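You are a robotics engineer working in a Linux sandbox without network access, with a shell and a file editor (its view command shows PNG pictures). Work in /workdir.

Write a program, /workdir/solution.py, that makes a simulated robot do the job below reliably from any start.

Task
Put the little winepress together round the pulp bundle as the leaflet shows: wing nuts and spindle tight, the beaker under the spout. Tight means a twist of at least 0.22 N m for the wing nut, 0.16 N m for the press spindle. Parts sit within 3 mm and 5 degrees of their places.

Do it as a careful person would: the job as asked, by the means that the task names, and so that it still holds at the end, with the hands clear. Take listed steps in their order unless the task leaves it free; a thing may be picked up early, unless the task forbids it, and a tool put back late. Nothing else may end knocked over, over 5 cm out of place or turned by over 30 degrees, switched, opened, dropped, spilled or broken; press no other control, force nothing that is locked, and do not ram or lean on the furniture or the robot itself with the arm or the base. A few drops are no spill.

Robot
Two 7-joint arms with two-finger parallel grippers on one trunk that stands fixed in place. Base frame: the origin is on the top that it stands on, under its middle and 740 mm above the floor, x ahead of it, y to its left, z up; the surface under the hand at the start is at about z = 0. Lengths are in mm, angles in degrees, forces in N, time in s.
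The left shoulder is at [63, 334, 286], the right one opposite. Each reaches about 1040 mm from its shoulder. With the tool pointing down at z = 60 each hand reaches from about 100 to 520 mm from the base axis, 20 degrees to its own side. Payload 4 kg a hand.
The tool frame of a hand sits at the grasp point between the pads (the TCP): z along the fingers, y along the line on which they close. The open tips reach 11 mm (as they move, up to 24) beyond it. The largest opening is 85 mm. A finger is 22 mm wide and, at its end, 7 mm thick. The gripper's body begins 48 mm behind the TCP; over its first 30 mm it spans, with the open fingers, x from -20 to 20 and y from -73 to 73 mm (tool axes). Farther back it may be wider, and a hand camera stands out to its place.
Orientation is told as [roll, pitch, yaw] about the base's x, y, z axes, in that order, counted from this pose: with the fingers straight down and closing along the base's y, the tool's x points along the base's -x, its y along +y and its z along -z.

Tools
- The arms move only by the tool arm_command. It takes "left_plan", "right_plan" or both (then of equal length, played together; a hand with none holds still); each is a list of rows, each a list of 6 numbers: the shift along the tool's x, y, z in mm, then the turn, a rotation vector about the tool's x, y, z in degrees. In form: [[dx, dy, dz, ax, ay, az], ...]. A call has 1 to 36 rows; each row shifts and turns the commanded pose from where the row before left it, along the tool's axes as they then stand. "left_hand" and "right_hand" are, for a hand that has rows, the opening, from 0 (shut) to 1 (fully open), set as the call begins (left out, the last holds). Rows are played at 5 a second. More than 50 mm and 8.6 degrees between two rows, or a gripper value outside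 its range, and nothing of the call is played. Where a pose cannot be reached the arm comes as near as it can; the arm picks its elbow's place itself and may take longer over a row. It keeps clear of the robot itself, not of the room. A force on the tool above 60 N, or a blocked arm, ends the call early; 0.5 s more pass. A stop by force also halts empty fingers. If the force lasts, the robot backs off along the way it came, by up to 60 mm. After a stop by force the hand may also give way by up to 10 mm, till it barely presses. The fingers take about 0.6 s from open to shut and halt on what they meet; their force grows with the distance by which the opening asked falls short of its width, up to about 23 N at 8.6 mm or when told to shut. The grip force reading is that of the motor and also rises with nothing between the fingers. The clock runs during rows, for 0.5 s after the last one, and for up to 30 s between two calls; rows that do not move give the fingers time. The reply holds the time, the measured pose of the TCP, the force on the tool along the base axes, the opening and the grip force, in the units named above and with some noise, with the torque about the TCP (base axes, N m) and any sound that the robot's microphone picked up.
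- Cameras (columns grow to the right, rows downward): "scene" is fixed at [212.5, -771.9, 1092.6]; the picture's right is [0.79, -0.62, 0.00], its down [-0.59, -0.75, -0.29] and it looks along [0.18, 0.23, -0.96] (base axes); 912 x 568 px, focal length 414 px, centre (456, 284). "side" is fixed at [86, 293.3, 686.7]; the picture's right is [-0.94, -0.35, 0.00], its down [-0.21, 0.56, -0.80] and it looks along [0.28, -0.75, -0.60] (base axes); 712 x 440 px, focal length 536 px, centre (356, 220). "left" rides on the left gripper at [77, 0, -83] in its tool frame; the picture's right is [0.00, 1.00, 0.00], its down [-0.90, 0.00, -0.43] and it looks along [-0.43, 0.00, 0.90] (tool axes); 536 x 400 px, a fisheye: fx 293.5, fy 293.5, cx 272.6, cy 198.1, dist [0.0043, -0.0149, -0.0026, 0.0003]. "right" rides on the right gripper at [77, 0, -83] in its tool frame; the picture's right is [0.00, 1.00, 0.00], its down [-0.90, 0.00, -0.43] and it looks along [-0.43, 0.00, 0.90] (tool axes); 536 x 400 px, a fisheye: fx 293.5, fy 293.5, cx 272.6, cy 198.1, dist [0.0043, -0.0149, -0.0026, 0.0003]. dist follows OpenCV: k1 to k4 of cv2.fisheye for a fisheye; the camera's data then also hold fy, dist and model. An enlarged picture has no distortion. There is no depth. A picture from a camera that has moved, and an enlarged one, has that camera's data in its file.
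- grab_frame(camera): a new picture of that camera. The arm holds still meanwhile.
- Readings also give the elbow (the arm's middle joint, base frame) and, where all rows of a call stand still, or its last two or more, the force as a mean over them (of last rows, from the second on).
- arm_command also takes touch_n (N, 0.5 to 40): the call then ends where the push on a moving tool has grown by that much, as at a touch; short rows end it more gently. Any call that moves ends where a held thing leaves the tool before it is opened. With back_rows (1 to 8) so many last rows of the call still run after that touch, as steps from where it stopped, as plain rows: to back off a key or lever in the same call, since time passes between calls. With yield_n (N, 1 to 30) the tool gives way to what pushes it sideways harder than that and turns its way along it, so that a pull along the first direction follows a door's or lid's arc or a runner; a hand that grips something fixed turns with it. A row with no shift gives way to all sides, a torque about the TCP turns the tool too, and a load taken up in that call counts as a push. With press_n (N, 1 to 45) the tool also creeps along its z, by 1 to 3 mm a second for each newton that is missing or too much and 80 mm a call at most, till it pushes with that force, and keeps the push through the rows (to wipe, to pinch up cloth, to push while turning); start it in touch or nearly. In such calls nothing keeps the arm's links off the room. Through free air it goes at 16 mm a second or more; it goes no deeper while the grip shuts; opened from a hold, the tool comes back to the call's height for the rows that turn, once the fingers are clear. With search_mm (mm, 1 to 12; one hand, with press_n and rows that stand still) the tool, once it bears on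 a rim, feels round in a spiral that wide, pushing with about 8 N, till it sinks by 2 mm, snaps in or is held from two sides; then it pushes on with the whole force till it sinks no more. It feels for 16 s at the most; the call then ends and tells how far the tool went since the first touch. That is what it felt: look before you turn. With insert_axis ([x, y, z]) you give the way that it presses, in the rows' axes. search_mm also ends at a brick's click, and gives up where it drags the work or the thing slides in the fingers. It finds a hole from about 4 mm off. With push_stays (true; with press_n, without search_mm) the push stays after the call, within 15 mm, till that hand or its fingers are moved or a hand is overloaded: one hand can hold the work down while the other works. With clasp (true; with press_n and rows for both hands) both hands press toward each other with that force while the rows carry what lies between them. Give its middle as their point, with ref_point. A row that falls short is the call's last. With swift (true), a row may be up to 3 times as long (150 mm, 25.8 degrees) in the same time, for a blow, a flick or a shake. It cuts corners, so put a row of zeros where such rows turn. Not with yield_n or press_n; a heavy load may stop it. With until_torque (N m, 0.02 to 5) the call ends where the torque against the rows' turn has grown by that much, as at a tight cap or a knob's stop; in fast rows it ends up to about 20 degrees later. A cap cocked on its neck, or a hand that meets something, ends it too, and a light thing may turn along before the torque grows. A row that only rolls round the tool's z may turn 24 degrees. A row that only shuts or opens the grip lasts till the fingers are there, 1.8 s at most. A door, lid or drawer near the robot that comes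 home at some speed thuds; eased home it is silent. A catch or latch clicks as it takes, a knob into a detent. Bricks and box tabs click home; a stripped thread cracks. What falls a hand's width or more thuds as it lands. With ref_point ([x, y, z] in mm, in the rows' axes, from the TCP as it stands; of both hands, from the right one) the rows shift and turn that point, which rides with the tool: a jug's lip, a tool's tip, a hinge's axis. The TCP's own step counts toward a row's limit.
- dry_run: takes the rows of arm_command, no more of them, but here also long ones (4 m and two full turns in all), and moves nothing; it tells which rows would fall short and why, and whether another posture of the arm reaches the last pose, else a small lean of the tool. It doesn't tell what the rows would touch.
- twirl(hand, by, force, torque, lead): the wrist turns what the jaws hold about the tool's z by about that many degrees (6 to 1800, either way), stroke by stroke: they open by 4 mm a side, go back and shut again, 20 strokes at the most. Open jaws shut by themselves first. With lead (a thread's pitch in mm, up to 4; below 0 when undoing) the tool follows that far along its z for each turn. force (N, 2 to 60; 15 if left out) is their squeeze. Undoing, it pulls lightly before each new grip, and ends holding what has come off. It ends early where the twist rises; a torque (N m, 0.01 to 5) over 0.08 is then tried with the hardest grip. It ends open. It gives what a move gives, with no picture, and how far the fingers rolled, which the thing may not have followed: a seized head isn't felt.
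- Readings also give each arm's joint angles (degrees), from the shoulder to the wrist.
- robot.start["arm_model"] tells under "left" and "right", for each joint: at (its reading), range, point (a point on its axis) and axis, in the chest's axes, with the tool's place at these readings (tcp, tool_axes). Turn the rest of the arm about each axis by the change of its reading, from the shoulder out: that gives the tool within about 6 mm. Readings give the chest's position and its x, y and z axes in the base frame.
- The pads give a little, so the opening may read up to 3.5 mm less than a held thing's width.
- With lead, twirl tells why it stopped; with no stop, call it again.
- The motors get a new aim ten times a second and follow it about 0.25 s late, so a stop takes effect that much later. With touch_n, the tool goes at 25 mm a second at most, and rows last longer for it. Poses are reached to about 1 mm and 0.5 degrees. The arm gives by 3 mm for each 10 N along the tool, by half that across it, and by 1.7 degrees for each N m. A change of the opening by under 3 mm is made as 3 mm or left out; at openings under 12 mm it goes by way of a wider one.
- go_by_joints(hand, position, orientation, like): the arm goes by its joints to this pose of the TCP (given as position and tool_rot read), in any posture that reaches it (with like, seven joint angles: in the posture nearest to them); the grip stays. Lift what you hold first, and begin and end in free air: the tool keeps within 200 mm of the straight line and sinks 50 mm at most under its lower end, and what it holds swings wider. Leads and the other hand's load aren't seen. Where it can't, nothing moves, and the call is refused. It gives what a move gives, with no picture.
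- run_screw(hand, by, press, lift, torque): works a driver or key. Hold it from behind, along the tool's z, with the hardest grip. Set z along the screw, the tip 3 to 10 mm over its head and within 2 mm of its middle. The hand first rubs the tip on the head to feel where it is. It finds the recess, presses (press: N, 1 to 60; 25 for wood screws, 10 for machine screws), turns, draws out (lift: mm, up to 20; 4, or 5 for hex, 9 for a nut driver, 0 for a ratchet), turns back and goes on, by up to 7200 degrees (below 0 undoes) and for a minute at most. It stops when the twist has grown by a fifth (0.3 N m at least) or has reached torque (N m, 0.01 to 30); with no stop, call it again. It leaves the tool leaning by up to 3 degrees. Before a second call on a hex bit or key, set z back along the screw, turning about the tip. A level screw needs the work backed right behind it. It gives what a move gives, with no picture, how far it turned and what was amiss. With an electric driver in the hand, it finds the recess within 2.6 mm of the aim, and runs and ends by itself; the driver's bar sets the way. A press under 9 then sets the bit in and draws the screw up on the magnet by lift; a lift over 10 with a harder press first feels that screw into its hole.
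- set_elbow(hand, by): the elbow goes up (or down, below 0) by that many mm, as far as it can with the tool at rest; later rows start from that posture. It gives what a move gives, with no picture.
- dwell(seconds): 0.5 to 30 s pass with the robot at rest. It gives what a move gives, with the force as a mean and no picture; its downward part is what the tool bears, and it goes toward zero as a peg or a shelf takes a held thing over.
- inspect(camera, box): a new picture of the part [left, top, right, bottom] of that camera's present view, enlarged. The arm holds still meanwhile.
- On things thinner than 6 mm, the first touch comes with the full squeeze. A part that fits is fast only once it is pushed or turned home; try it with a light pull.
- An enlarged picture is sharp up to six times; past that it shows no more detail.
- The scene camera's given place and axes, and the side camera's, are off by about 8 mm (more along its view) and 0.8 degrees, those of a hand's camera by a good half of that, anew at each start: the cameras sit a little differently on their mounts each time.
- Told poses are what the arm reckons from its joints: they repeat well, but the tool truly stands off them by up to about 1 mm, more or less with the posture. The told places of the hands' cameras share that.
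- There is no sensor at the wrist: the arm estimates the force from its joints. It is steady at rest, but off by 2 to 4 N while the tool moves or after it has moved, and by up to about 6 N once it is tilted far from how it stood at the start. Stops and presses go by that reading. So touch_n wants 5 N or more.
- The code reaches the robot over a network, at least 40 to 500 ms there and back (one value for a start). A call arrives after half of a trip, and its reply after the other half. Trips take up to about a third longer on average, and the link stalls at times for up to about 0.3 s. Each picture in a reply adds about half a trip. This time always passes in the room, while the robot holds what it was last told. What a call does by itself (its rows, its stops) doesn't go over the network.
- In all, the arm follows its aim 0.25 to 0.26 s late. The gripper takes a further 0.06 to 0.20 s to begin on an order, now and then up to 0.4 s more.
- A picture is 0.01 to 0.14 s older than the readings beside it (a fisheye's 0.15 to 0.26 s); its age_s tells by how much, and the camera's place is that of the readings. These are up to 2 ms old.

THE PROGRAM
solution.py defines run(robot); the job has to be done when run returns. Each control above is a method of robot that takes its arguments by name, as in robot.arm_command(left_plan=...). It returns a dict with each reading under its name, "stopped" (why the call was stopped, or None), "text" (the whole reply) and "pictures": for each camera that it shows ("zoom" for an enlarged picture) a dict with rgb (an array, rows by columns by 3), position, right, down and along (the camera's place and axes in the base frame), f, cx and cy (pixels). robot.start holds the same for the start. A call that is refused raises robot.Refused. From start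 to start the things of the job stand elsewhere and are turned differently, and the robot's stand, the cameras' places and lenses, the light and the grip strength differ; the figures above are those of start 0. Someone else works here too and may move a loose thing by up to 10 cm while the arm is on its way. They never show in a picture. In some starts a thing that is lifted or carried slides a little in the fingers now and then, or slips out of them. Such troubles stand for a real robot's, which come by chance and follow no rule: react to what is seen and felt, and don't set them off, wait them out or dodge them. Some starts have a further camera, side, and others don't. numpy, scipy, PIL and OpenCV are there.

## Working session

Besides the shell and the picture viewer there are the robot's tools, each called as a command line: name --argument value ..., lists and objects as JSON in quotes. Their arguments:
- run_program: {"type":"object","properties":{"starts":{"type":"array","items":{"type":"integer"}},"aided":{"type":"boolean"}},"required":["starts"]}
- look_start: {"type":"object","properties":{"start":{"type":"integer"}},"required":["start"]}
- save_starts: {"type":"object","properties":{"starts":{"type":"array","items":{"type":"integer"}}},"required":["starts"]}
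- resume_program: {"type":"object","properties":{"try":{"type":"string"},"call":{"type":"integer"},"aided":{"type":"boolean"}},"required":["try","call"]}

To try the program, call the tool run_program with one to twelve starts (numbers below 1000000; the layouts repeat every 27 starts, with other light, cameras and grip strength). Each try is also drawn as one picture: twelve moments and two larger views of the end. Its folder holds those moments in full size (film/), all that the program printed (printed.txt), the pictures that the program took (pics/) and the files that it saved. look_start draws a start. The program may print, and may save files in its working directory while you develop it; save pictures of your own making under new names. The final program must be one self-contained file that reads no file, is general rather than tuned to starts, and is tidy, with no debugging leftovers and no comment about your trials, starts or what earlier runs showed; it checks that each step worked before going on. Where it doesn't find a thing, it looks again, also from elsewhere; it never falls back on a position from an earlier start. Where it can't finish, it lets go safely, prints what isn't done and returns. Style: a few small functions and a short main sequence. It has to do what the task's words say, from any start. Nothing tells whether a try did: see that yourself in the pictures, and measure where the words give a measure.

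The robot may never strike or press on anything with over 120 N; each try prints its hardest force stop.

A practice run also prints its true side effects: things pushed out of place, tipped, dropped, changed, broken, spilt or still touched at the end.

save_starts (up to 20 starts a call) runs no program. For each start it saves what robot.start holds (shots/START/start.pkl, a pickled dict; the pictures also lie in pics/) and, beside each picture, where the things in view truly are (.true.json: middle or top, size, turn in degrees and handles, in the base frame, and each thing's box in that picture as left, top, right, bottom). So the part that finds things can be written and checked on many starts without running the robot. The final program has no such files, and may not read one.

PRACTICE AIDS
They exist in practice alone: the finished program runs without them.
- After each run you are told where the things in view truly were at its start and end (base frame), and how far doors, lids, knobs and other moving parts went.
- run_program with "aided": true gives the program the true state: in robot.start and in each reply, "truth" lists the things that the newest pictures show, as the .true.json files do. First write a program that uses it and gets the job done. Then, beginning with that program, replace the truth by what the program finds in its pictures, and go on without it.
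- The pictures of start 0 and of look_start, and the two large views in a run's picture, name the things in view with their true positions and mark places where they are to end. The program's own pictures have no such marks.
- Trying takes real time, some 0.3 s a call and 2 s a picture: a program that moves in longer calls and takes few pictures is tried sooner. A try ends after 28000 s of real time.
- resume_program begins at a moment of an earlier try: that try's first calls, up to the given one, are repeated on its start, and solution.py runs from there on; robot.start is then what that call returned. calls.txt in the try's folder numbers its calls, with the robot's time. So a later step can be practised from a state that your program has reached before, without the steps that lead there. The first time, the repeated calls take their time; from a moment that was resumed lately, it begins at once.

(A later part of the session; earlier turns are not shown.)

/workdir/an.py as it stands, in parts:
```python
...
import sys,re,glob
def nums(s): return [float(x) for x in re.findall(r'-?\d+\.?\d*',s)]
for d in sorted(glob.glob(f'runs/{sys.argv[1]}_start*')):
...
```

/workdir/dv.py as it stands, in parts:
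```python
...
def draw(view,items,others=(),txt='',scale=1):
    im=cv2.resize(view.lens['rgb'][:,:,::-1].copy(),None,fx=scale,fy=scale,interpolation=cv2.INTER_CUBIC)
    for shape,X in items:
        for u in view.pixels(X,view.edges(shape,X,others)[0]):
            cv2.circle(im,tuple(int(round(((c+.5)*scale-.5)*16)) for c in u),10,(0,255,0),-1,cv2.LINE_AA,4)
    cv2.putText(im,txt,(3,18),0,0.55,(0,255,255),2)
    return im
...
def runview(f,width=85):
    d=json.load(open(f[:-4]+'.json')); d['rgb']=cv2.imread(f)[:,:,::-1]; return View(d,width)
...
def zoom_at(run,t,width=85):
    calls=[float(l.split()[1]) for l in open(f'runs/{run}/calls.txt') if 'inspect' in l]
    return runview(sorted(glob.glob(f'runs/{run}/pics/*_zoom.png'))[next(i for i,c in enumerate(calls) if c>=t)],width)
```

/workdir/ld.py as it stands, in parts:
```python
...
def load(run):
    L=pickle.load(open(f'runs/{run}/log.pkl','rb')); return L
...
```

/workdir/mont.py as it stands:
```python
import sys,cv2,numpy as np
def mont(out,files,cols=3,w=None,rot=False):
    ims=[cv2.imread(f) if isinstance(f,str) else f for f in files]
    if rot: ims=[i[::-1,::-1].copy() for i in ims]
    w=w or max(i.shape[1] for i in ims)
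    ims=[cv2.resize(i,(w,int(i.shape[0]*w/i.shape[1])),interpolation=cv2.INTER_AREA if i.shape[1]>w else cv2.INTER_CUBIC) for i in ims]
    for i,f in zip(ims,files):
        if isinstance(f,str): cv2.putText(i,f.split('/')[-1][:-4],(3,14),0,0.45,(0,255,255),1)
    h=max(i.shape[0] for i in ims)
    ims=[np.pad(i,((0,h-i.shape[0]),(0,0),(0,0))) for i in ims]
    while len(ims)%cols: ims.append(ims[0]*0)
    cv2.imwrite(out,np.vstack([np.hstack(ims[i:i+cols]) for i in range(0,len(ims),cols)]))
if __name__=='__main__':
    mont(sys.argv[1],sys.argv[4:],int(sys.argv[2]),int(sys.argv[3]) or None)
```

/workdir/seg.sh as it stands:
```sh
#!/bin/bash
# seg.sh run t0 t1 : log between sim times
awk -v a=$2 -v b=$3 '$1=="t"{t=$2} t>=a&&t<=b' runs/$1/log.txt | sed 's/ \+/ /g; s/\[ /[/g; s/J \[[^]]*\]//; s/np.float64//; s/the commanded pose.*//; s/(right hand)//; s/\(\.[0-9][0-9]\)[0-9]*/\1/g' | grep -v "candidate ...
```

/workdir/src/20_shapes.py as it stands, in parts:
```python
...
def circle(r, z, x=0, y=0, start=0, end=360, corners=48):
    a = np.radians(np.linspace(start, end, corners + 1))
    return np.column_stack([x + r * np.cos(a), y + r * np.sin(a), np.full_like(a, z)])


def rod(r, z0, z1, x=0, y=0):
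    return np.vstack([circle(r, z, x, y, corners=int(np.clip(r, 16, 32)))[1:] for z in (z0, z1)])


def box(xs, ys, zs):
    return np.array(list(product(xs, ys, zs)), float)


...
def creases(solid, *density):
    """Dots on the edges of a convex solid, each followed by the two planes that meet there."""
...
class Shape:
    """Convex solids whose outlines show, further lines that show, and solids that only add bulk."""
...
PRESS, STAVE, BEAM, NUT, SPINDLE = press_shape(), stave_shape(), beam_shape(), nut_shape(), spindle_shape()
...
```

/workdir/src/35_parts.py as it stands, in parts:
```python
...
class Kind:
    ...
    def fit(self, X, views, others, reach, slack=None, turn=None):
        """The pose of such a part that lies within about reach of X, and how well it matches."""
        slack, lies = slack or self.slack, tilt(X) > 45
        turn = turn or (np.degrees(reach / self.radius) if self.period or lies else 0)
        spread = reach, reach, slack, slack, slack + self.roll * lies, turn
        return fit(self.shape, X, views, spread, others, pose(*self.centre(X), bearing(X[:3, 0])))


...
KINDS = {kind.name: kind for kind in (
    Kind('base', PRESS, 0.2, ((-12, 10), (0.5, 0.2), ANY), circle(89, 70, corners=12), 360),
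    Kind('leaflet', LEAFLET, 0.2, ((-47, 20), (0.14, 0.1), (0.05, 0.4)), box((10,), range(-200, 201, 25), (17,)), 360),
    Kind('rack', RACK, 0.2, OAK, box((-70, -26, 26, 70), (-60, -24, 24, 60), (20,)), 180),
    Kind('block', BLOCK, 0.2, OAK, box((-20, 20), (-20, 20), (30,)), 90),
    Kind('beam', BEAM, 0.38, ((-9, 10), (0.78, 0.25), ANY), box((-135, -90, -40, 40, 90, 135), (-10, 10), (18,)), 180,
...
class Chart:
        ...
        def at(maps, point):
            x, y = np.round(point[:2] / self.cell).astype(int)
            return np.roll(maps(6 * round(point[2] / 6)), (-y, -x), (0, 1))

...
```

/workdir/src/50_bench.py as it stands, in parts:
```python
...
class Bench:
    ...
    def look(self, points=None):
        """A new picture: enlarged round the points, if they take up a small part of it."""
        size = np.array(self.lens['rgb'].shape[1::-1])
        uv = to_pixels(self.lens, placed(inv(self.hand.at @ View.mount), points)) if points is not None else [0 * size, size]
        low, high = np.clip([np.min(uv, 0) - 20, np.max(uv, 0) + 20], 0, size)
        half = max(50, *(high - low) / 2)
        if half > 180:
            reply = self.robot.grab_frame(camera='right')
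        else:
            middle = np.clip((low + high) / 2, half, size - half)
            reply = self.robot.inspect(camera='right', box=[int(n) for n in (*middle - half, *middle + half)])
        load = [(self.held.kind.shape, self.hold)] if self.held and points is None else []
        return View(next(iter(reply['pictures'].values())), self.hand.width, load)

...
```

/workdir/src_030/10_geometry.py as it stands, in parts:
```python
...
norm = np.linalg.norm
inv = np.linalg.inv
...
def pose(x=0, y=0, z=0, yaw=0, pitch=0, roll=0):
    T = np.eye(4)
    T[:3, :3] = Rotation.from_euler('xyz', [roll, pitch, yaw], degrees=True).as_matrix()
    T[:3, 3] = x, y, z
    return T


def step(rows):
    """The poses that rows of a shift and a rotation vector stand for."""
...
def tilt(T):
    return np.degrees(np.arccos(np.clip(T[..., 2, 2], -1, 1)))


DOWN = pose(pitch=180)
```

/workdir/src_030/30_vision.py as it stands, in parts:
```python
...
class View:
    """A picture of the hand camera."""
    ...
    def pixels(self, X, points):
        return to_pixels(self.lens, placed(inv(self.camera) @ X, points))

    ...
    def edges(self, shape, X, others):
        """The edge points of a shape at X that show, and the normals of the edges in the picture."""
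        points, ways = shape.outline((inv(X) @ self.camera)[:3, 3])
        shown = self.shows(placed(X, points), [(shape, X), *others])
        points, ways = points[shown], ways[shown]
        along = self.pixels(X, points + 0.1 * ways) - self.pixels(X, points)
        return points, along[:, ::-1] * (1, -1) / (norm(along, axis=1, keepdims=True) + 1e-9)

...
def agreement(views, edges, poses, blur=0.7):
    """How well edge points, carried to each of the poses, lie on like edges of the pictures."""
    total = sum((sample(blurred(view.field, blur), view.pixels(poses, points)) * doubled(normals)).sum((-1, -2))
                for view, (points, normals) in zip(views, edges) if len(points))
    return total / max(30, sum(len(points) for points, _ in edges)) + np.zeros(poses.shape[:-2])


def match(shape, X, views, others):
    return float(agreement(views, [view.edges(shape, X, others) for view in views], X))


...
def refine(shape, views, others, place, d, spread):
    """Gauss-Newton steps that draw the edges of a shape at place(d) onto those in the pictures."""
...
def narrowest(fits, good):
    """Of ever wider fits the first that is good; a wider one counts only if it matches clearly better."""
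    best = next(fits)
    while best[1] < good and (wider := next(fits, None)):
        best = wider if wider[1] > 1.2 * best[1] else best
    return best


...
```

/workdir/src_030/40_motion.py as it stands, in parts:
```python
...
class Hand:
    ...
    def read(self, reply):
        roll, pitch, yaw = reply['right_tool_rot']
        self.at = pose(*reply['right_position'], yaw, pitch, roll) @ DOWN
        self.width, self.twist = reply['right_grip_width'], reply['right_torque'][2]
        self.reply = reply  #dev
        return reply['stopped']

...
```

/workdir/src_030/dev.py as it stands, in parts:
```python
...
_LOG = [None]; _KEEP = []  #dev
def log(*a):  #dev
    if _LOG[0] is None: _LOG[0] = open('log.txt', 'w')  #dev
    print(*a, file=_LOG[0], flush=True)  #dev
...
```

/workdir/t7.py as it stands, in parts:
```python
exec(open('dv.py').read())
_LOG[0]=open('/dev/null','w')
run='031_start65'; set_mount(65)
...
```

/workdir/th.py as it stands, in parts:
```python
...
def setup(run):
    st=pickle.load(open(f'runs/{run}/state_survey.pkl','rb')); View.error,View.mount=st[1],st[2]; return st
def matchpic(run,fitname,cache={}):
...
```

```bash
cd /workdir; ./seg.sh 031_start66 1040 1245 170 | grep -v "{'right_hand': 1.0}\|{'right_hand': 0.8" | head -64
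```

```text
 t 1040.3 2 [364.6 -593.2 217. -0.3 0.2 91.1] err [-0.3 -0. -0. -0. -0.1 -0.8] F [1.1, -0.3, 0.3] Tz 0.09 w 18.1  
prove 0.17 18.1
 t 1041.3 2 [364.6 -593.2 217. -0.3 0.2 87.7] err [-0.3 0. -0. -0. -0. -0.9] F [1.2, -1.8, 0.2] Tz 0.1 w 18.4  
prove 0.18 18.4
 t 1042.3 2 [364.6 -593.1 217. -0.2 0.3 84.5] err [-0.4 0. -0. -0.2 0.1 -1.2] F [0.9, 0.8, 0.0] Tz 0.38 w 18.4  
prove 0.46 18.4
 t 1043.5 1 {'right_hand': (0.70)} [364.6 -593.2 216.9 -0.2 0.2 83.5] err [-0.3 0. 0.1 -0.2 -0. -0.2] F [-0.5, -0.1, -1.3] Tz -0.06 w 59.9  
 t 1045.1 5 [365. -593.4 272.9 -0.3 0.3 83.5] err [-0.1 -0.4 -0.9 -0.1 0.1 -0.2] F [0.3, -1.1, -2.1] Tz -0.25 w 59.9  
locate nut 0.45 [365.1 -592.1 190. 0.3 -0.7 -65.7] moved [-0. -1.5 -0.5 0.3 -0.7 4.8] fit152
press 0.48 moved [0.5 -1.1 -0.9 -0. 0. -0.3] fit153
offset nut [0.1 0.2 -0.5] 0.8
STATE tightnut1 t 1046.3
grip spindle stop 5.22 [294.1 -687.7 33.1 -0. -25. -84.7] 13
locate spindle 0.33 [299. -729.4 11.5 89.1 -5.5 -173.2] moved [-1.1 -1.1 0. 0.5 1.4 6.1] fit154
 t 1056.7 3 [294.9 -688. 86.3 0. -24.8 -83.3] err [-0.7 1.1 0.1 -0. 0.4 -0. ] F [1.1, -0.3, 0.9] Tz -0.13 w 85.3  
locate spindle 0.34 [298.5 -729.1 11.4 88.8 -6.9 -173.5] moved [0.5 -0.1 0.4 -0.4 -0.3 1.5] fit155
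 t 1058.2 3 [293.2 -687.4 87.2 -0.1 -25.5 -83.3] err [-0.9 0.5 -0.2 0. -0.1 -0.2] F [0.8, -2.8, -0.8] Tz -0.08 w 85.3  
 t 1059.6 1 {'right_hand': 0.30} [293.2 -687.4 87.1 -0.1 -25.5 -83.3] err [-0.8 0.5 -0.1 0. -0.1 -0.2] F [0.7, -2.9, -0.7] Tz -0.08 w 26.5  
 t 1062.6 8 {'touch_n': 10} [293.5 -686.9 32.1 -0.1 -25.5 -83.2] err [-0.4 0.9 -0.3 -0. -0.1 -0.3] F [0.1, -1.5, 1.0] Tz 0.11 w 26.5  
 t 1063.8 1 {'right_hand': 0.0} [293.4 -686.7 32.8 -0. -25.5 -83.2] err [-0.5 0.8 -1. -0.1 -0.1 -0.3] F [-0.5, -1.7, 2.0] Tz 0.03 w 13.5  
 t 1066.0 8 [292.9 -687.1 82. 0. -25.5 -83.3] err [-0.5 0.2 -0.1 -0.1 -0.1 -0.2] F [0.6, -1.4, -2.2] Tz -0.08 w 13.5  
hold spindle 0.37 moved [0.1 -0.3 -0.4 -0.3 -2.3 -1.7] fit156
 t 1072.4 26 [350.8 -870.3 92.4 -2.5 65.6 -158.9] err [0.5 0.6 0.7 0.1 0. -0.3] F [-0.1, -1.0, -1.6] Tz 0.2 w 13.5  
hold spindle 0.37 moved [0.1 0. -0.3 0.4 -0.3 0.2] fit157
 t 1073.6 2 [350.4 -869.5 91.8 -3.1 66. -159.9] err [0.7 0.6 1.3 0.3 0.2 -0. ] F [0.8, -1.1, -1.4] Tz 0.28 w 13.5  
 t 1076.6 7 {'touch_n': 8} [350.7 -869.1 50.4 -3. 66. -159.8] err [8.7 0.2 -1.9 0.3 0.2 -0. ] F [0.2, -0.6, 1.7] Tz 0.22 w 13.5  stopped in row 7 : the force on the tool 
put short by [3.6 -0.5 -0.5 0.2 0.2 0.2] 3.5
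 t 1077.8 1 {'right_hand': 0.31} [350.6 -869.2 50.3 -2.9 66. -159.7] err [0.6 0.4 1.7 0.3 0.2 -0.1] F [-0.1, -0.7, 2.0] Tz 0.15 w 26.5  
 t 1079.5 5 [349.8 -869.2 105. -2.9 65.9 -159.7] err [-0.1 0.1 1.1 0.3 0.1 -0.1] F [0.9, 0.2, -1.0] Tz 0.0 w 26.7  
grip spindle direct 0.23 [368.4 -861.9 77.2 0. -0. -149.5] 56
locate spindle 0.14 [364.5 -866.4 9.5 17.2 3.6 123.2] moved [-1.8 5.7 4.6 17.2 3.9 2.1] fit158
SEARCH spindle
found spindle [320.5 -826.5 12. 89.4 8. 91.6]
grip spindle stop 0.26 [380.4 -803.1 27.8 0. 5. 91.7] 16
locate spindle 0.22 [322.6 -826.3 21. 98.1 26.5 89.7] moved [-1.1 8.9 2.1 9.1 -3. -18.4] fit159
SEARCH spindle
found spindle [320.6 -826.6 10.6 88.8 8.2 92.2]
grip spindle stop 0.45 [380.3 -805.1 27.6 0. -10. 92.4] 16
locate spindle 0.26 [324.5 -835.9 4.6 88.4 22.6 95.7] moved [-8.4 -7.4 3.3 -1.4 3.7 -14.3] fit160
 t 1164.9 3 [382.5 -811.5 71.9 -0.1 -10. 96.1] err [-0.1 -1.3 0.8 0.1 -0.2 -0.1] F [0.1, -0.6, 1.8] Tz 0.1 w 85.3  
locate spindle 0.28 [324.8 -835. 4.5 89.3 28.2 95.6] moved [0.8 0.3 0.4 1. -0. -5.6] fit161
 t 1166.5 3 [383.2 -812.1 69.2 -0.1 -10. 96.1] err [-0.2 -1.1 0.7 0.2 -0.2 -0.3] F [1.0, -1.2, 0.6] Tz 0.19 w 85.3  
 t 1168.3 1 {'right_hand': 0.34} [383.6 -811.8 69.4 0.2 -9.8 96. ] err [-0.5 -1.6 0.5 -0.1 -0. -0.2] F [0.5, -1.0, -0.6] Tz 0.02 w 28.9  
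 t 1169.8 8 {'touch_n': 10} [383.8 -811.5 60.1 0.3 -9.8 96. ] err [-8.6 -1.7 -44.5 -0.2 -0. -0.2] F [1.8, -1.2, 1.6] Tz 0.09 w 28.9  stopped in row 3 : the force on the t
 t 1170.6 1 {'right_hand': 0.34} [383.1 -812. 60.1 0.2 -9.8 96. ] err [-0.4 -1. 0. -0.1 -0. -0.2] F [2.0, -1.0, 1.1] Tz 0.08 w 28.9  
 t 1172.2 5 [383.8 -812. 115.6 0.1 -9.7 96. ] err [-0.4 -1.7 -0.5 -0. 0.1 -0.2] F [1.5, -1.5, -0.8] Tz -0.41 w 28.9  
TROUBLE the fingers missed the spindle
grip spindle stop inf None None
SEARCH spindle
found spindle [319.8 -826.5 11.1 88.8 6.4 92.4]
TROUBLE the spindle lies where it cannot be gripped
grip spindle stop 0.7 [379.2 -800.2 29.3 0. -15. -87.4] 16
locate spindle 0.26 [319. -828.2 11.9 89.6 4.8 89. ] moved [-1.7 0.6 -0.8 1.2 -3.5 1.6] fit162
 t 1215.8 3 [379.3 -805.9 85.1 0.4 -14.8 -90.9] err [0.3 0.7 0. -0.4 0. -0.4] F [0.8, 0.4, -1.3] Tz -0.15 w 85.3  
locate spindle 0.24 [318.3 -828.5 10.9 88.6 -1.6 88.7] moved [-0.3 -1. -0.8 -1.1 -0.3 6.3] fit163
 t 1217.5 3 [379.6 -806. 87. -0.4 -14.8 -91.2] err [0.5 1. 0.2 -0.1 0.2 -0.5] F [1.4, -2.0, -2.3] Tz -0.27 w 85.3  
 t 1218.7 1 {'right_hand': 0.34} [379.5 -806. 86.9 -0.4 -14.8 -91.2] err [0.5 0.9 0.3 -0.1 0.2 -0.5] F [1.9, -1.9, -2.1] Tz -0.3 w 28.9  
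 t 1221.1 8 {'touch_n': 10} [380.3 -806.4 54.2 -0.4 -14.8 -91.2] err [-5.6 1.6 -21.1 -0.1 0.2 -0.5] F [0.0, -0.3, -2.2] Tz -0.32 w 28.9  stopped in row 6 : the force on t
 t 1221.9 1 {'right_hand': 0.34} [380.3 -806.2 54.2 -0.4 -14.8 -91.2] err [0.2 1.7 -0.1 -0.1 0.2 -0.5] F [0.2, -0.4, -2.6] Tz -0.32 w 28.9  
 t 1223.5 5 [380.4 -806.1 109.1 -0.3 -14.8 -91.2] err [0.3 1.8 -0.1 -0.2 0.2 -0.5] F [-0.3, -0.9, -2.2] Tz -0.42 w 28.9  
TROUBLE the fingers missed the spindle
grip spindle stop 0.62 [379.2 -808.9 30.2 0. -0. -91.3] 16
locate spindle 0.23 [322.4 -833. 1.2 83.5 -1.6 95.9] moved [-4.6 -9.6 4. -4.9 7.2 0.5] fit164
```

```bash
cd /workdir; python3 - <<'E'
import cv2,numpy as np
ims=[cv2.resize(cv2.imread(f'runs/031_start66/fit{n}.jpg'),(440,440),interpolation=cv2.INTER_AREA) for n in (155,156,157,158,159,161,162,164)]
cv2.imwrite('my/m.png',np.vstack([np.hstack(ims[:4]),np.hstack(ims[4:])]))
E
```

```text
(no output)
```

View /workdir/my/m.png

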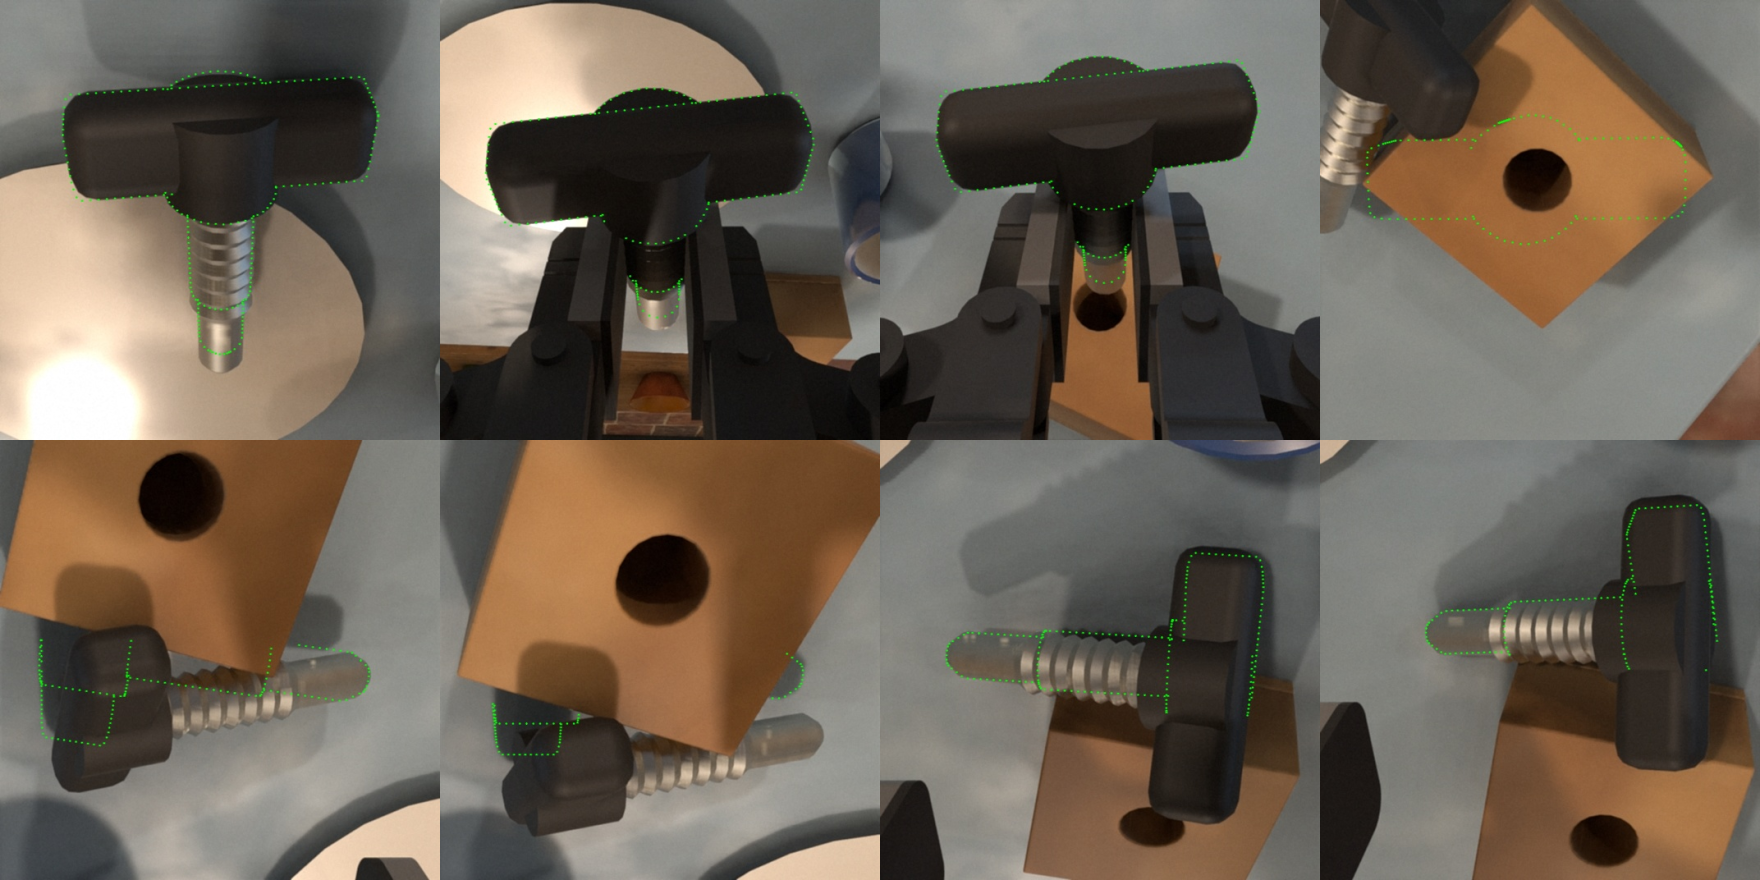

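```bash
cd /workdir; cat > samples.py <<'E'
# samples(runs, name) -> list of dict(run,t,mode,view,prior,X,q)
exec(open('dv.py').read())
import re
_LOG[0]=open('/dev/null','w')
def nums(s): return [float(x) for x in re.findall(r'-?\d+\.?\d*',s)]
def unshow(v): return pose(v[0],v[1],v[2],v[5],v[4],v[3])
def samples(pattern,name):
    out=[]
    for d in sorted(glob.glob('runs/'+pattern)):
        if not os.path.exists(d+'/state_survey.pkl'): continue
        st=pickle.load(open(d+'/state_survey.pkl','rb'))
        calls=[(int(l.split()[0]),float(l.split()[1])) for l in open(d+'/calls.txt') if 'inspect' in l or 'grab_frame' in l]
        X=hold=None
        for l in open(d+'/log.txt'):
            w=l.split()
            if w[:1]==['t']:
                t=float(w[1]); at=unshow(nums(l[l.index('[',l.rindex('}') if '}' in l else 0):].split(']')[0]))@DOWN; width=float(l.split(' w ')[1].split()[0])
                if "'right_hand': 0.0" in l and X is not None: hold=inv(at)@X
            if w[:2] in (['locate',name],['hold',name]):
                n=next(n for n,c in calls if c>t); f=glob.glob(f'{d}/pics/{n:03d}_*.png')
                if not f: continue
                mv=nums(l.split('moved')[1])
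                if w[0]=='locate': X=unshow(nums(l.split('[')[1].split(']')[0])); prior=X@inv(step(mv))
                else:
                    if hold is None: continue
                    piv=at@pose(z=15); prior=at@hold; X=piv@step(mv)@inv(piv)@prior; hold=inv(at)@X
                out.append(dict(run=d[5:],t=t,mode=w[0],file=f[0],width=width,prior=prior,X=X,q=float(w[2]),err=st[1],mount=st[2],at=at))
    return out
def view_of(s):
    View.error,View.mount=s['err'],s['mount']; return runview(s['file'],s['width'])
E
cat > t9.py <<'E'
exec(open('samples.py').read())
S=samples('03[01]_*','spindle'); print(len(S)); pickle.dump(S,open('my/sp.pkl','wb'))
print([(i,s['run'][-2:],s['mode'][0],s['q'],int(tilt(s['X']))) for i,s in enumerate(S)])
E
python3 t9.py | sed "s/[' ]//g; s/),(/ /g"; head -3 runs/031_start66/calls.txt
```

```text
14
[(0,51,l,0.36,91 1,53,l,0.49,2 2,56,l,0.35,92 3,57,l,0.29,17 4,58,l,0.46,2 5,59,l,0.33,79 6,59,l,0.35,91 7,59,l,0.37,91 8,59,h,0.39,90 9,59,h,0.37,0 10,59,l,0.4,3 11,60,l,0.4,91 12,64,l,0.45,2 13,66,l,0.25,83)]
1 5.6 s arm_command
2 9.4 s go_by_joints
3 9.6 s dry_run
```

```bash
cd /workdir; ls runs/031_start66/pics | grep png | wc -l; grep -c "inspect\|grab_frame" runs/031_start66/calls.txt; ls runs/031_start66/pics | grep png | tail -30 | tr '\n' ' '; grep "inspect\|grab_frame" runs/031_start66/calls.txt | tail -8
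```

```text
159
155
712_zoom.png 721_right.png 724_right.png 727_right.png 730_right.png 733_right.png 736_right.png 739_zoom.png 741_zoom.png 749_zoom.png 751_zoom.png 760_zoom.png 762_zoom.png 768_zoom.png 771_zoom.png 778_zoom.png 780_zoom.png 786_zoom.png 789_zoom.png 795_zoom.png 799_zoom.png 880_zoom.png 883_zoom.png 885_zoom.png 891_zoom.png 894_zoom.png 900_zoom.png 911_zoom.png 921_zoom.png 931_zoom.png 822 1493.0 s inspect
824 1494.6 s inspect
830 1503.8 s inspect
833 1509.9 s inspect
839 1520.5 s inspect
849 1535.1 s inspect
859 1550.0 s inspect
869 1564.8 s inspect
```

```bash
cd /workdir; python3 - <<'E'
s=open('samples.py').read()
s=s.replace("""n=next(n for n,c in calls if c>t); f=glob.glob(f'{d}/pics/{n:03d}_*.png')""","""n=next(i for i,c in enumerate(calls) if c[1]>t); f=files[n:n+1]""")
s=s.replace("        X=hold=None\n","        X=hold=None; files=sorted([f for f in glob.glob(d+'/pics/*.png') if '/000_' not in f],key=lambda f:int(f.split('/')[-1].split('_')[0]))\n")
open('samples.py','w').write(s)
E
python3 t9.py | sed "s/[' ]//g; s/),(/ /g"
```

```text
123
[(0,51,l,0.36,91 1,51,l,0.36,91 2,51,h,0.35,91 3,51,h,0.36,0 4,51,l,0.36,0 5,51,l,0.41,0 6,51,l,0.47,1 7,53,l,0.29,87 8,53,l,0.41,89 9,53,h,0.39,89 10,53,h,0.41,0 11,53,l,0.43,1 12,53,l,0.43,1 13,53,l,0.49,2 14,54,l,0.39,90 15,54,l,0.38,90 16,54,h,0.39,89 17,54,h,0.36,1 18,54,l,0.55,1 19,54,l,0.44,2 20,54,l,0.53,2 21,56,l,0.35,92 22,56,l,0.35,92 23,56,h,0.41,91 24,56,h,0.37,89 25,56,l,0.31,91 26,56,l,0.32,91 27,56,h,0.33,91 28,56,h,0.38,0 29,56,l,0.47,1 30,56,l,0.41,1 31,56,l,0.52,1 32,57,l,0.41,93 33,57,l,0.41,92 34,57,h,0.36,91 35,57,h,0.38,89 36,57,l,0.33,91 37,57,l,0.34,92 38,57,h,0.33,91 39,57,h,0.4,0 40,57,l,0.47,4 41,57,l,0.39,2 42,57,l,0.29,17 43,57,l,0.29,17 44,57,l,0.49,2 45,58,l,0.27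,91 46,58,l,0.29,91 47,58,h,0.31,91 48,58,h,0.34,0 49,58,l,0.4,2 50,58,l,0.38,0 51,58,l,0.46,2 52,59,l,0.33,79 53,59,l,0.35,81 54,59,h,0.26,75 55,59,h,0.33,5 56,59,l,0.44,178 57,59,l,0.44,177 58,59,h,0.35,178 59,59,h,0.36,90 60,59,l,0.35,91 61,59,l,0.37,91 62,59,h,0.39,90 63,59,h,0.37,0 64,59,l,0.43,3 65,59,l,0.4,3 66,59,l,0.05,0 67,59,l,0.07,3 68,60,l,0.34,91 69,60,l,0.4,91 70,60,h,0.41,91 71,60,h,0.43,89 72,60,l,0.37,90 73,60,l,0.4,90 74,60,h,0.33,91 75,60,h,0.35,0 76,60,l,0.44,1 77,60,l,0.41,1 78,60,l,0.48,2 79,62,l,0.33,90 80,62,l,0.32,90 81,62,h,0.33,90 82,62,h,0.37,0 83,62,l,0.36,2 84,62,l,0.38,1 85,62,l,0.48,2 86,63,l,0.43,90 87,63,l,0.45,90 88,63,h,0.42,90 89,63,h,0.42,0 90,63,l,0.48,2 91,63,l,0.33,3 92,63,l,0.47,2 93,64,l,0.33,86 94,64,l,0.36,86 95,64,h,0.32,86 96,64,h,0.32,1 97,64,l,0.33,0 98,64,l,0.39,0 99,64,l,0.45,2 100,66,l,0.33,89 101,66,l,0.34,88 102,66,h,0.37,91 103,66,h,0.37,0 104,66,l,0.14,17 105,66,l,0.22,97 106,66,l,0.26,88 107,66,l,0.28,89 108,66,l,0.26,89 109,66,l,0.24,88 110,66,l,0.23,83 111,66,l,0.22,83 112,66,l,0.23,83 113,66,l,0.25,83 114,66,h,0.38,83 115,66,h,0.44,89 116,66,l,0.33,90 117,66,l,0.33,90 118,66,h,0.35,90 119,66,h,0.38,0 120,66,l,0.38,0 121,66,l,0.39,1 122,66,l,0.49,2)]
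```

```bash
cd /workdir; cat > t10.py <<'E'
exec(open('samples.py').read())
S=pickle.load(open('my/sp.pkl','rb'))
ims=[]
for i in (87,69,88,8):
    s=S[i]; v=view_of(s); im=draw(v,[(SPINDLE,s['X'])],(),str(i),1); uv=v.pixels(s['X'],SPINDLE.skin); c=(uv.min(0)+uv.max(0))/2; h=np.ptp(uv,axis=0).max()/2+12
    M=np.array([[400/h,0,400-400/h*c[0]],[0,400/h,400-400/h*c[1]]]); im=cv2.warpAffine(v.lens['rgb'][:,:,::-1].copy(),M,(800,800),flags=cv2.INTER_CUBIC)
    for u in v.pixels(s['X'],v.edges(SPINDLE,s['X'],())[0]): cv2.circle(im,tuple(int(x) for x in M@[*u,1]),2,(0,255,0),-1)
    for z in range(0,52,4):
        u=v.pixels(s['X'],np.array([[9.,0,z],[-9.,0,z]]))
        for p in u: cv2.putText(im,str(z),tuple(int(x) for x in M@[*p,1]),0,0.4,(0,0,255),1)
    ims.append(im)
cv2.imwrite('my/m.png',np.hstack(ims[:2]))
E
python3 t10.py
```

```text
(no output)
```

View /workdir/my/m.png

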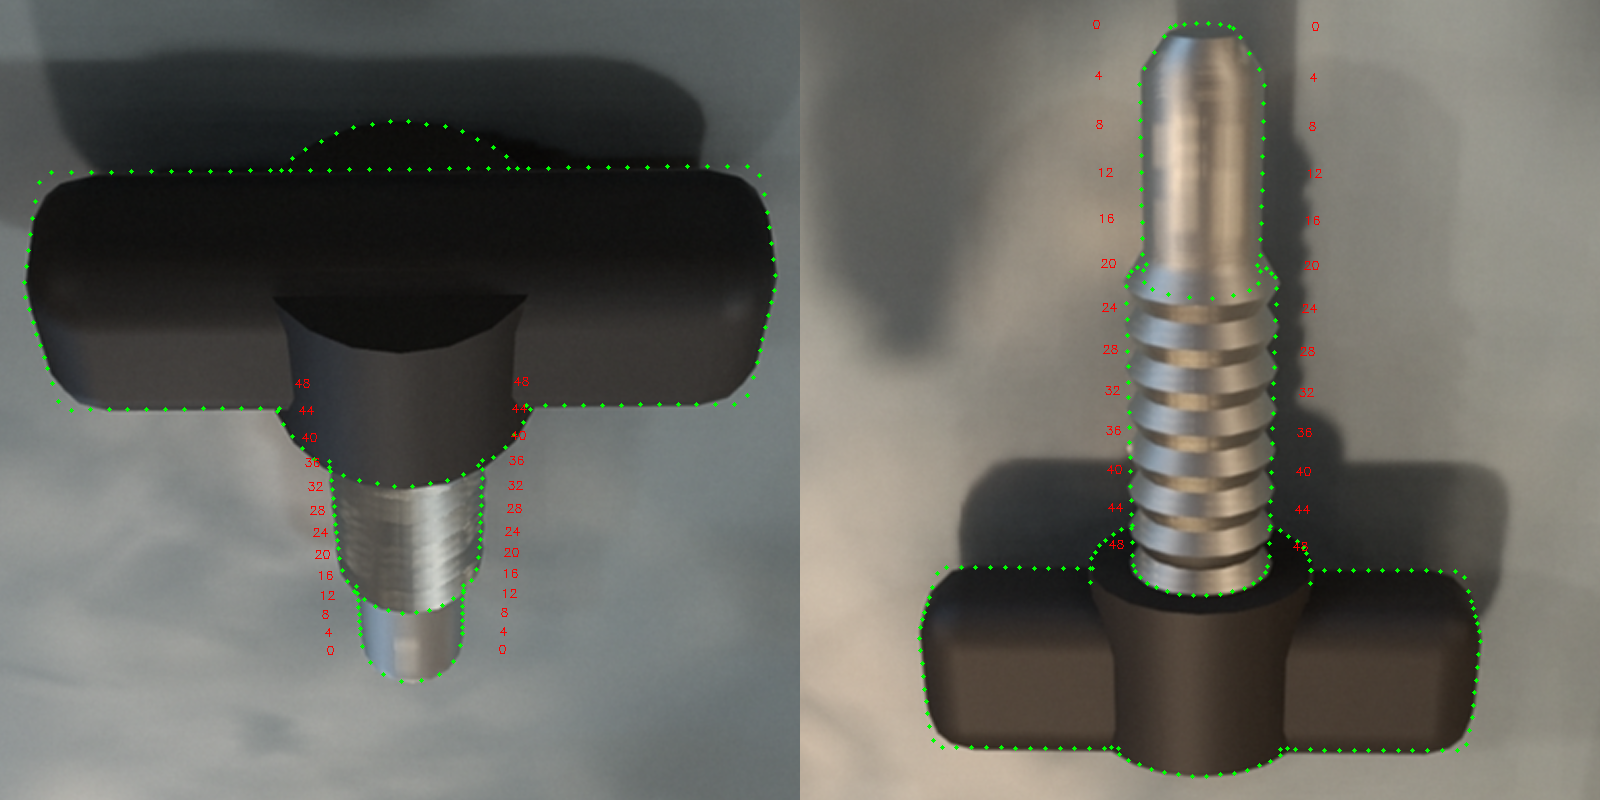

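```bash
cd /workdir; cat > t11.py <<'E'
exec(open('samples.py').read())
import sys
S=pickle.load(open('my/sp.pkl','rb'))
def variant(tip,thread):
    bar = np.vstack([box((-x, x), (-y, y), (60.5 - z, 60.5 + z)) for x, y, z in ((27.6, 3.6, 4.6), (24.2, 6.6, 4.8), (23.5, 3.8, 8), (26.5, 5.6, 6.9))])
    pilot = np.vstack([rod(2.7, 0, 1), rod(5.2, 3.7, 21)]); th=rod(6.7, 21, 49.5)
    sh=Shape([bar,pilot,rod(10.9, 49.5, 67.5)]+[th]*thread,bulk=[th]*(1-thread),spacing=1.5)
    sh.creases=np.vstack([sh.creases]+[sh.creases[sh.creases[:,2]<4]]*tip); return sh
def pipeline(kind,s,v,good):
    if s['mode']=='locate':
        return narrowest((kind.fit(s['prior'],[v],(),*d) for d in [(3,None),(9,2),(4,10)]),good)
    piv=v.tool@pose(z=15)
    return narrowest((fit(kind.shape,s['prior'],[v],(sl,.7,sl,sk,sw,sk),(),piv) for sl,sw,sk in ((1.3, 1, 0.8), (3, 4, 1), (6, 8, 1), (5, 18, 9))),good)
if __name__=='__main__':
    tip,thread=int(sys.argv[1]),int(sys.argv[2]); kind=KINDS['spindle']; kind.shape=variant(tip,thread); R=[]
    for i,s in enumerate(S):
        if s['mode']=='locate' and tilt(s['X'])<45: continue
        v=view_of(s); X,q=pipeline(kind,s,v,0.9 if len(sys.argv)<4 else float(sys.argv[3]))
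        R.append((i,X,q,match(kind.shape,s['X'],[v],())))
    pickle.dump(R,open(f'my/r_{tip}_{thread}.pkl','wb'))
    print(tip,thread,' '.join(f"{i}:{q:.2f}"+(f"[{q0:.2f} d{norm((X-S[i]['X'])[:3,3]):.1f}]" if norm((X-S[i]['X'])[:3,3])>1.3 else '') for i,X,q,q0 in R))
E
export OMP_NUM_THREADS=1 OPENBLAS_NUM_THREADS=1; time (python3 t11.py 4 0 & python3 t11.py 4 1; wait)
```

```text
4 0 0:0.42 1:0.40 2:0.37[0.11 d1.5] 3:0.46[0.23 d1.8] 7:0.39[0.20 d3.4] 8:0.38 9:0.39[0.11 d1.5] 10:0.36 14:0.42 15:0.42 16:0.45[0.07 d1.5] 17:0.45[0.38 d1.9] 21:0.33[0.22 d1.5] 22:0.34[0.24 d1.9] 23:0.36 24:0.37[0.05 d2.1] 25:0.40 26:0.33 27:0.37 28:0.44[0.18 d1.4] 32:0.33 33:0.32 34:0.24 35:0.26[0.05 d1.5] 36:0.36[0.30 d1.7] 37:0.36[0.30 d1.7] 38:0.36 39:0.45 45:0.36 46:0.34 47:0.35 48:0.38 52:0.37[0.37 d5.1] 53:0.41 54:0.36[0.17 d12.7] 55:0.43[0.20 d14.8] 56:0.47[0.44 d3.9] 57:0.46 58:0.42[0.22 d1.9] 59:0.47 60:0.40 61:0.42 62:0.40 63:0.44 68:0.33[0.36 d2.7] 69:0.41[0.35 d1.7] 70:0.40[0.09 d1.3] 71:0.43[0.13 d2.7] 72:0.44 73:0.42 74:0.39 75:0.43 79:0.39 80:0.36 81:0.35 82:0.42 86:0.34 87:0.43 88:0.48[0.09 d19.1] 89:0.38[0.04 d1.4] 93:0.33[0.33 d2.2] 94:0.45[0.37 d1.6] 95:0.41[0.31 d1.9] 96:0.43 100:0.38[0.17 d8.4] 101:0.40[0.15 d6.9] 102:0.39[0.15 d4.8] 103:0.42[0.16 d3.9] 105:0.23[0.21 d11.9] 106:0.28[0.21 d14.4] 107:0.17 108:0.30[0.12 d1.5] 109:0.30 110:0.27[0.13 d8.4] 111:0.27[0.16 d7.2] 112:0.28 113:0.30[0.07 d17.7] 114:0.00 115:0.56[0.29 d12.3] 116:0.36[0.33 d2.2] 117:0.38 118:0.40 119:0.38
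4 1 0:0.38 1:0.36 2:0.35[0.08 d1.7] 3:0.40[0.21 d1.5] 7:0.33[0.19 d2.9] 8:0.39 9:0.38[0.10 d1.5] 10:0.38 14:0.37 15:0.37 16:0.38[0.06 d1.4] 17:0.40[0.34 d1.4] 21:0.32[0.22 d1.5] 22:0.28[0.24 d1.9] 23:0.37 24:0.36[0.04 d2.1] 25:0.30 26:0.31 27:0.34 28:0.40[0.18 d1.3] 32:0.38[0.32 d1.4] 33:0.33 34:0.29 35:0.31 36:0.33[0.28 d1.8] 37:0.33[0.28 d1.5] 38:0.33 39:0.40 45:0.32 46:0.30 47:0.31 48:0.35 52:0.38[0.34 d2.8] 53:0.35[0.34 d1.4] 54:0.36[0.18 d10.4] 55:0.40[0.19 d14.8] 56:0.43 57:0.43 58:0.37 59:0.37 60:0.34 61:0.37 62:0.37 63:0.39 68:0.33 69:0.36[0.34 d1.9] 70:0.38 71:0.40 72:0.37 73:0.38 74:0.36 75:0.39 79:0.34 80:0.35[0.30 d1.4] 81:0.29 82:0.37 86:0.28[0.40 d3.9] 87:0.42 88:0.37 89:0.36[0.05 d1.4] 93:0.30[0.29 d2.0] 94:0.38[0.32 d1.6] 95:0.33[0.27 d1.9] 96:0.37 100:0.42[0.18 d7.0] 101:0.38[0.17 d7.0] 102:0.39[0.14 d4.6] 103:0.43[0.16 d4.0] 105:0.18[0.17 d6.1] 106:0.26[0.18 d15.1] 107:0.16 108:0.26 109:0.28 110:0.17[0.14 d10.5] 111:0.19[0.15 d4.5] 112:0.27 113:0.16[0.07 d17.2] 114:0.00 115:0.56[0.29 d12.3] 116:0.33 117:0.32 118:0.38 119:0.36
real	0m25.457s
user	0m41.410s
sys	0m0.424s
```

```bash
cd /workdir; cat > t12.py <<'E'
exec(open('t11.py').read().split("if __name__")[0])
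def crop(v,shape,X,txt,n=390):
    uv=v.pixels(X,shape.skin); c=(uv.min(0)+uv.max(0))/2; h=np.ptp(uv,axis=0).max()/2+25; k=n/2/h
    M=np.array([[k,0,n/2-k*c[0]],[0,k,n/2-k*c[1]]]); im=cv2.warpAffine(v.lens['rgb'][:,:,::-1].copy(),M,(n,n),flags=cv2.INTER_CUBIC)
    for u in v.pixels(X,v.edges(shape,X,())[0]): cv2.circle(im,tuple(int(x) for x in M@[*u,1]),1,(0,255,0),-1)
    cv2.putText(im,txt,(3,18),0,0.55,(0,255,255),2); return im
if __name__=='__main__':
    ims=[]
    for var,idx in (((4,0),(88,54,55,101)),((4,1),(86,54,103,115))):
        R={r[0]:r for r in pickle.load(open('my/r_%d_%d.pkl'%var,'rb'))}; sh=variant(*var)
        ims.append(np.hstack([crop(view_of(S[i]),sh,R[i][1],f'{i} {R[i][2]:.2f} t{tilt(R[i][1]):.0f}') for i in idx]))
    cv2.imwrite('my/m.png',np.vstack(ims))
E
python3 t12.py
```

```text
(no output)
```

View /workdir/my/m.png

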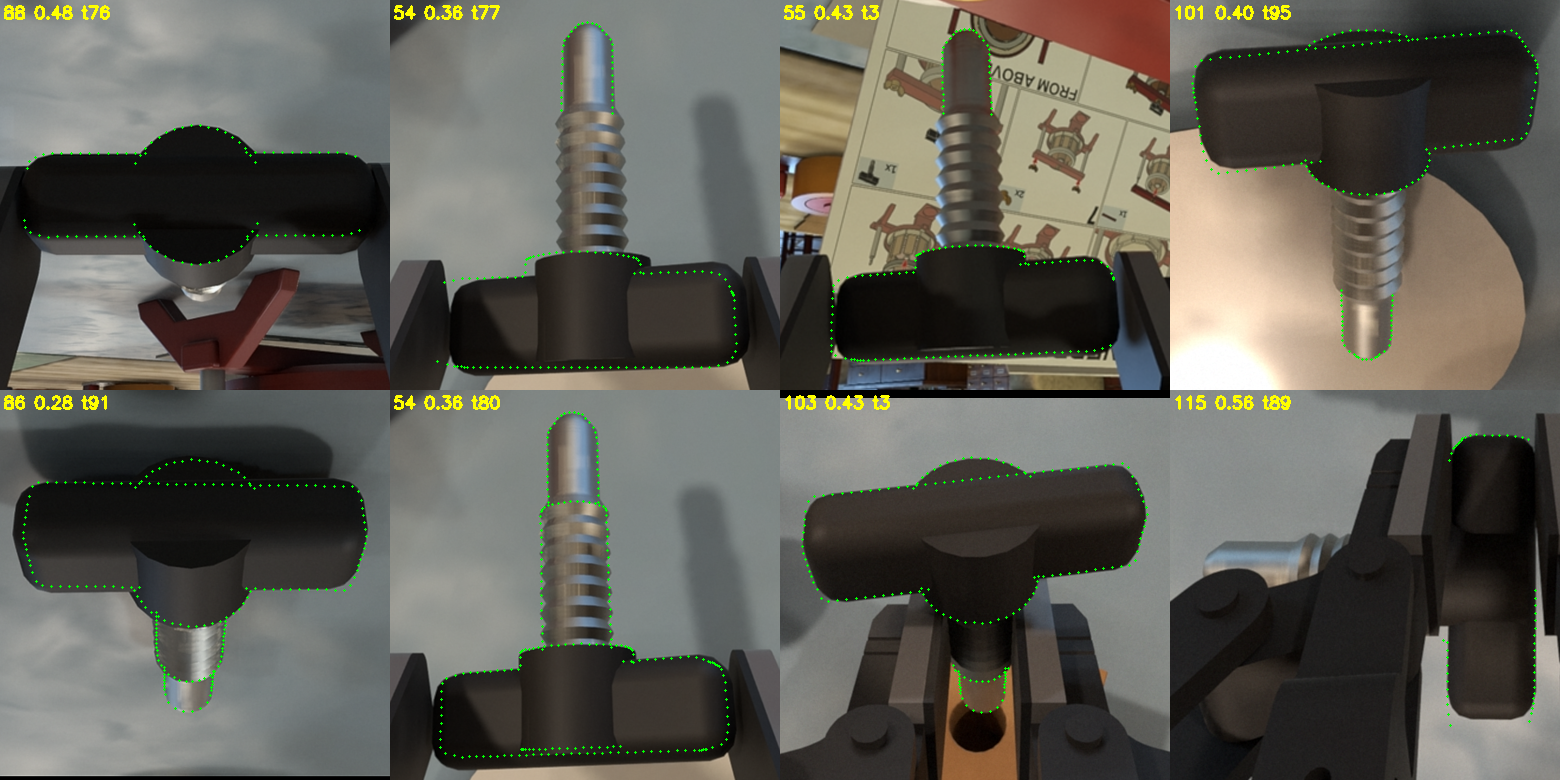

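```bash
cd /workdir; cat > t13.py <<'E'
exec(open('t12.py').read().split("if __name__")[0])
old_fit=fit
def new_fit(shape, X, views, spread, others=(), pivot=None):
    pivot, spread = X if pivot is None else pivot, np.maximum(spread, 0.01)
    random = np.random.default_rng(0)
    def place(d):
        return pivot @ step(d) @ inv(pivot) @ X
    def worth(scores,d): return scores * (1 - 0.008 * ((d / spread) ** 2).sum(-1))
    best = np.zeros((1, 6)); starts=[best[0]]
    for share in SHARES:
        edges = [view.edges(shape, place(best[0]), others) for view in views]
        every = sum(len(points) for points, _ in edges) // 200 + 1
        edges = [(points[::every], normals[::every]) for points, normals in edges]
        view, points = max(zip(views, (points for points, _ in edges)), key=lambda pair: len(pair[1]))
        if len(points) < 4:
            return X, 0
        noise = random.normal(size=(1200, 6)) * spread * share
        scatter = view.pixels(place(best[0] + noise[:50]), points).std(0).mean()
        tries = np.vstack([best, np.resize(best, noise.shape) + noise])
        scores = agreement(views, edges, place(tries), np.clip(scatter / 5, 0.8, 5))
        best = tries[np.argsort(-worth(scores,tries))[:30]]
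        starts+=list(best[:TOP]) if share==1 else [best[0]]
    ends=[refine(shape, views, others, place, d, spread) for d in starts]
    qs=[match(shape, place(d), views, others) for d in ends]
    i=np.argmax(worth(np.array(qs),np.array(ends))); WIN.append(i)
    return place(ends[i]), qs[i]
SHARES=(1,.45,.2,.1); TOP=4; WIN=[]
def run_set(name,SS,f,good):
    global fit; fit=f; kind=KINDS[name]; out=[]; t=time.time()
    for s in SS:
        out.append(pipeline(kind,s,view_of(s),good(kind,s)))
    return out,(time.time()-t)/len(SS)
std=lambda k,s:k.match*(1.3 if s['mode']=='locate' else 1.5)
if __name__=='__main__':
  KINDS['spindle'].shape=variant(3,1)
  for name in sys.argv[1:]:
    SS=[s for s in samples('03[01]_*',name) if s['q']>KINDS[name].match and (s['mode']=='hold' or s['X'][2,3]<30 and name!='stave')]; SS=SS[::len(SS)//50+1]
    A,ta=run_set(name,SS,old_fit,std); WIN.clear(); B,tb=run_set(name,SS,new_fit,std)
    qa,qb=np.array([a[1] for a in A]),np.array([b[1] for b in B]); d=np.array([norm((a[0]-b[0])[:3,3]) for a,b in zip(A,B)])
    print(name,len(SS),'old %.3f new %.3f'%(qa.mean(),qb.mean()),'t %.2f %.2f'%(ta,tb),'gain>.03:',(qb-qa>.03).sum(),'d>1:',(d>1).sum(),np.bincount(WIN),flush=True)
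E
export OMP_NUM_THREADS=1 OPENBLAS_NUM_THREADS=1; time (python3 t13.py spindle nut beam hoop & python3 t13.py stave bundle beaker follower; wait)
```

```text
Traceback (most recent call last):
  File "/workdir/t13.py", line 1, in <module>
    exec(open('t12.py').read().split("if __name__")[0])
    ~~~~^^^^^^^^^^^^^^^^^^^^^^^^^^^^^^^^^^^^^^^^^^^^^^^
  File "<string>", line 1
    exec(open('t11.py').read().split("
                                     ^
SyntaxError: unterminated string literal (detected at line 1)
Traceback (most recent call last):
  File "/workdir/t13.py", line 1, in <module>
    exec(open('t12.py').read().split("if __name__")[0])
    ~~~~^^^^^^^^^^^^^^^^^^^^^^^^^^^^^^^^^^^^^^^^^^^^^^^
  File "<string>", line 1
    exec(open('t11.py').read().split("
                                     ^
SyntaxError: unterminated string literal (detected at line 1)

real	0m0.152s
user	0m0.082s
sys	0m0.014s
```

```bash
cd /workdir; python3 - <<'E'
a=open('t11.py').read().split("\nif __name__")[0]; b=open('t12.py').read().split("\nif __name__")[0].split('\n',1)[1]
open('fitlab.py','w').write(a+'\n'+b+'\n')
s=open('t13.py').read().split('\n',1)[1]; open('t13.py','w').write("exec(open('fitlab.py').read())\n"+s)
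E
export OMP_NUM_THREADS=1 OPENBLAS_NUM_THREADS=1; time (python3 t13.py spindle nut beam hoop & python3 t13.py stave bundle beaker follower; wait)
```

```text
stave 43 old 0.494 new 0.496 t 0.10 0.13 gain>.03: 1 d>1: 1 [ 0  9  5  5  7  3  6 13]
spindle 40 old 0.331 new 0.335 t 0.17 0.31 gain>.03: 2 d>1: 4 [ 1  2  4  1  1  9 22 31]
bundle 40 old 0.279 new 0.281 t 0.19 0.25 gain>.03: 0 d>1: 0 [ 2  4  1  3  4  8 14 33]
nut 46 old 0.492 new 0.494 t 0.13 0.23 gain>.03: 0 d>1: 0 [ 4  5  3  1  4  6  6 17]
beaker 32 old 0.457 new 0.457 t 0.16 0.22 gain>.03: 0 d>1: 0 [ 3  6  4  1  2  5 10 10]
follower 28 old 0.563 new 0.564 t 0.19 0.30 gain>.03: 0 d>1: 0 [4 2 5 5 4 7 5 5]
beam 30 old 0.578 new 0.578 t 0.32 0.48 gain>.03: 0 d>1: 0 [4 9 9 4 6 5 5 9]
hoop 35 old 0.547 new 0.547 t 0.16 0.30 gain>.03: 0 d>1: 0 [ 6  9  9  3  7  1  7 10]
real	1m17.576s
user	1m43.493s
sys	0m5.906s
```

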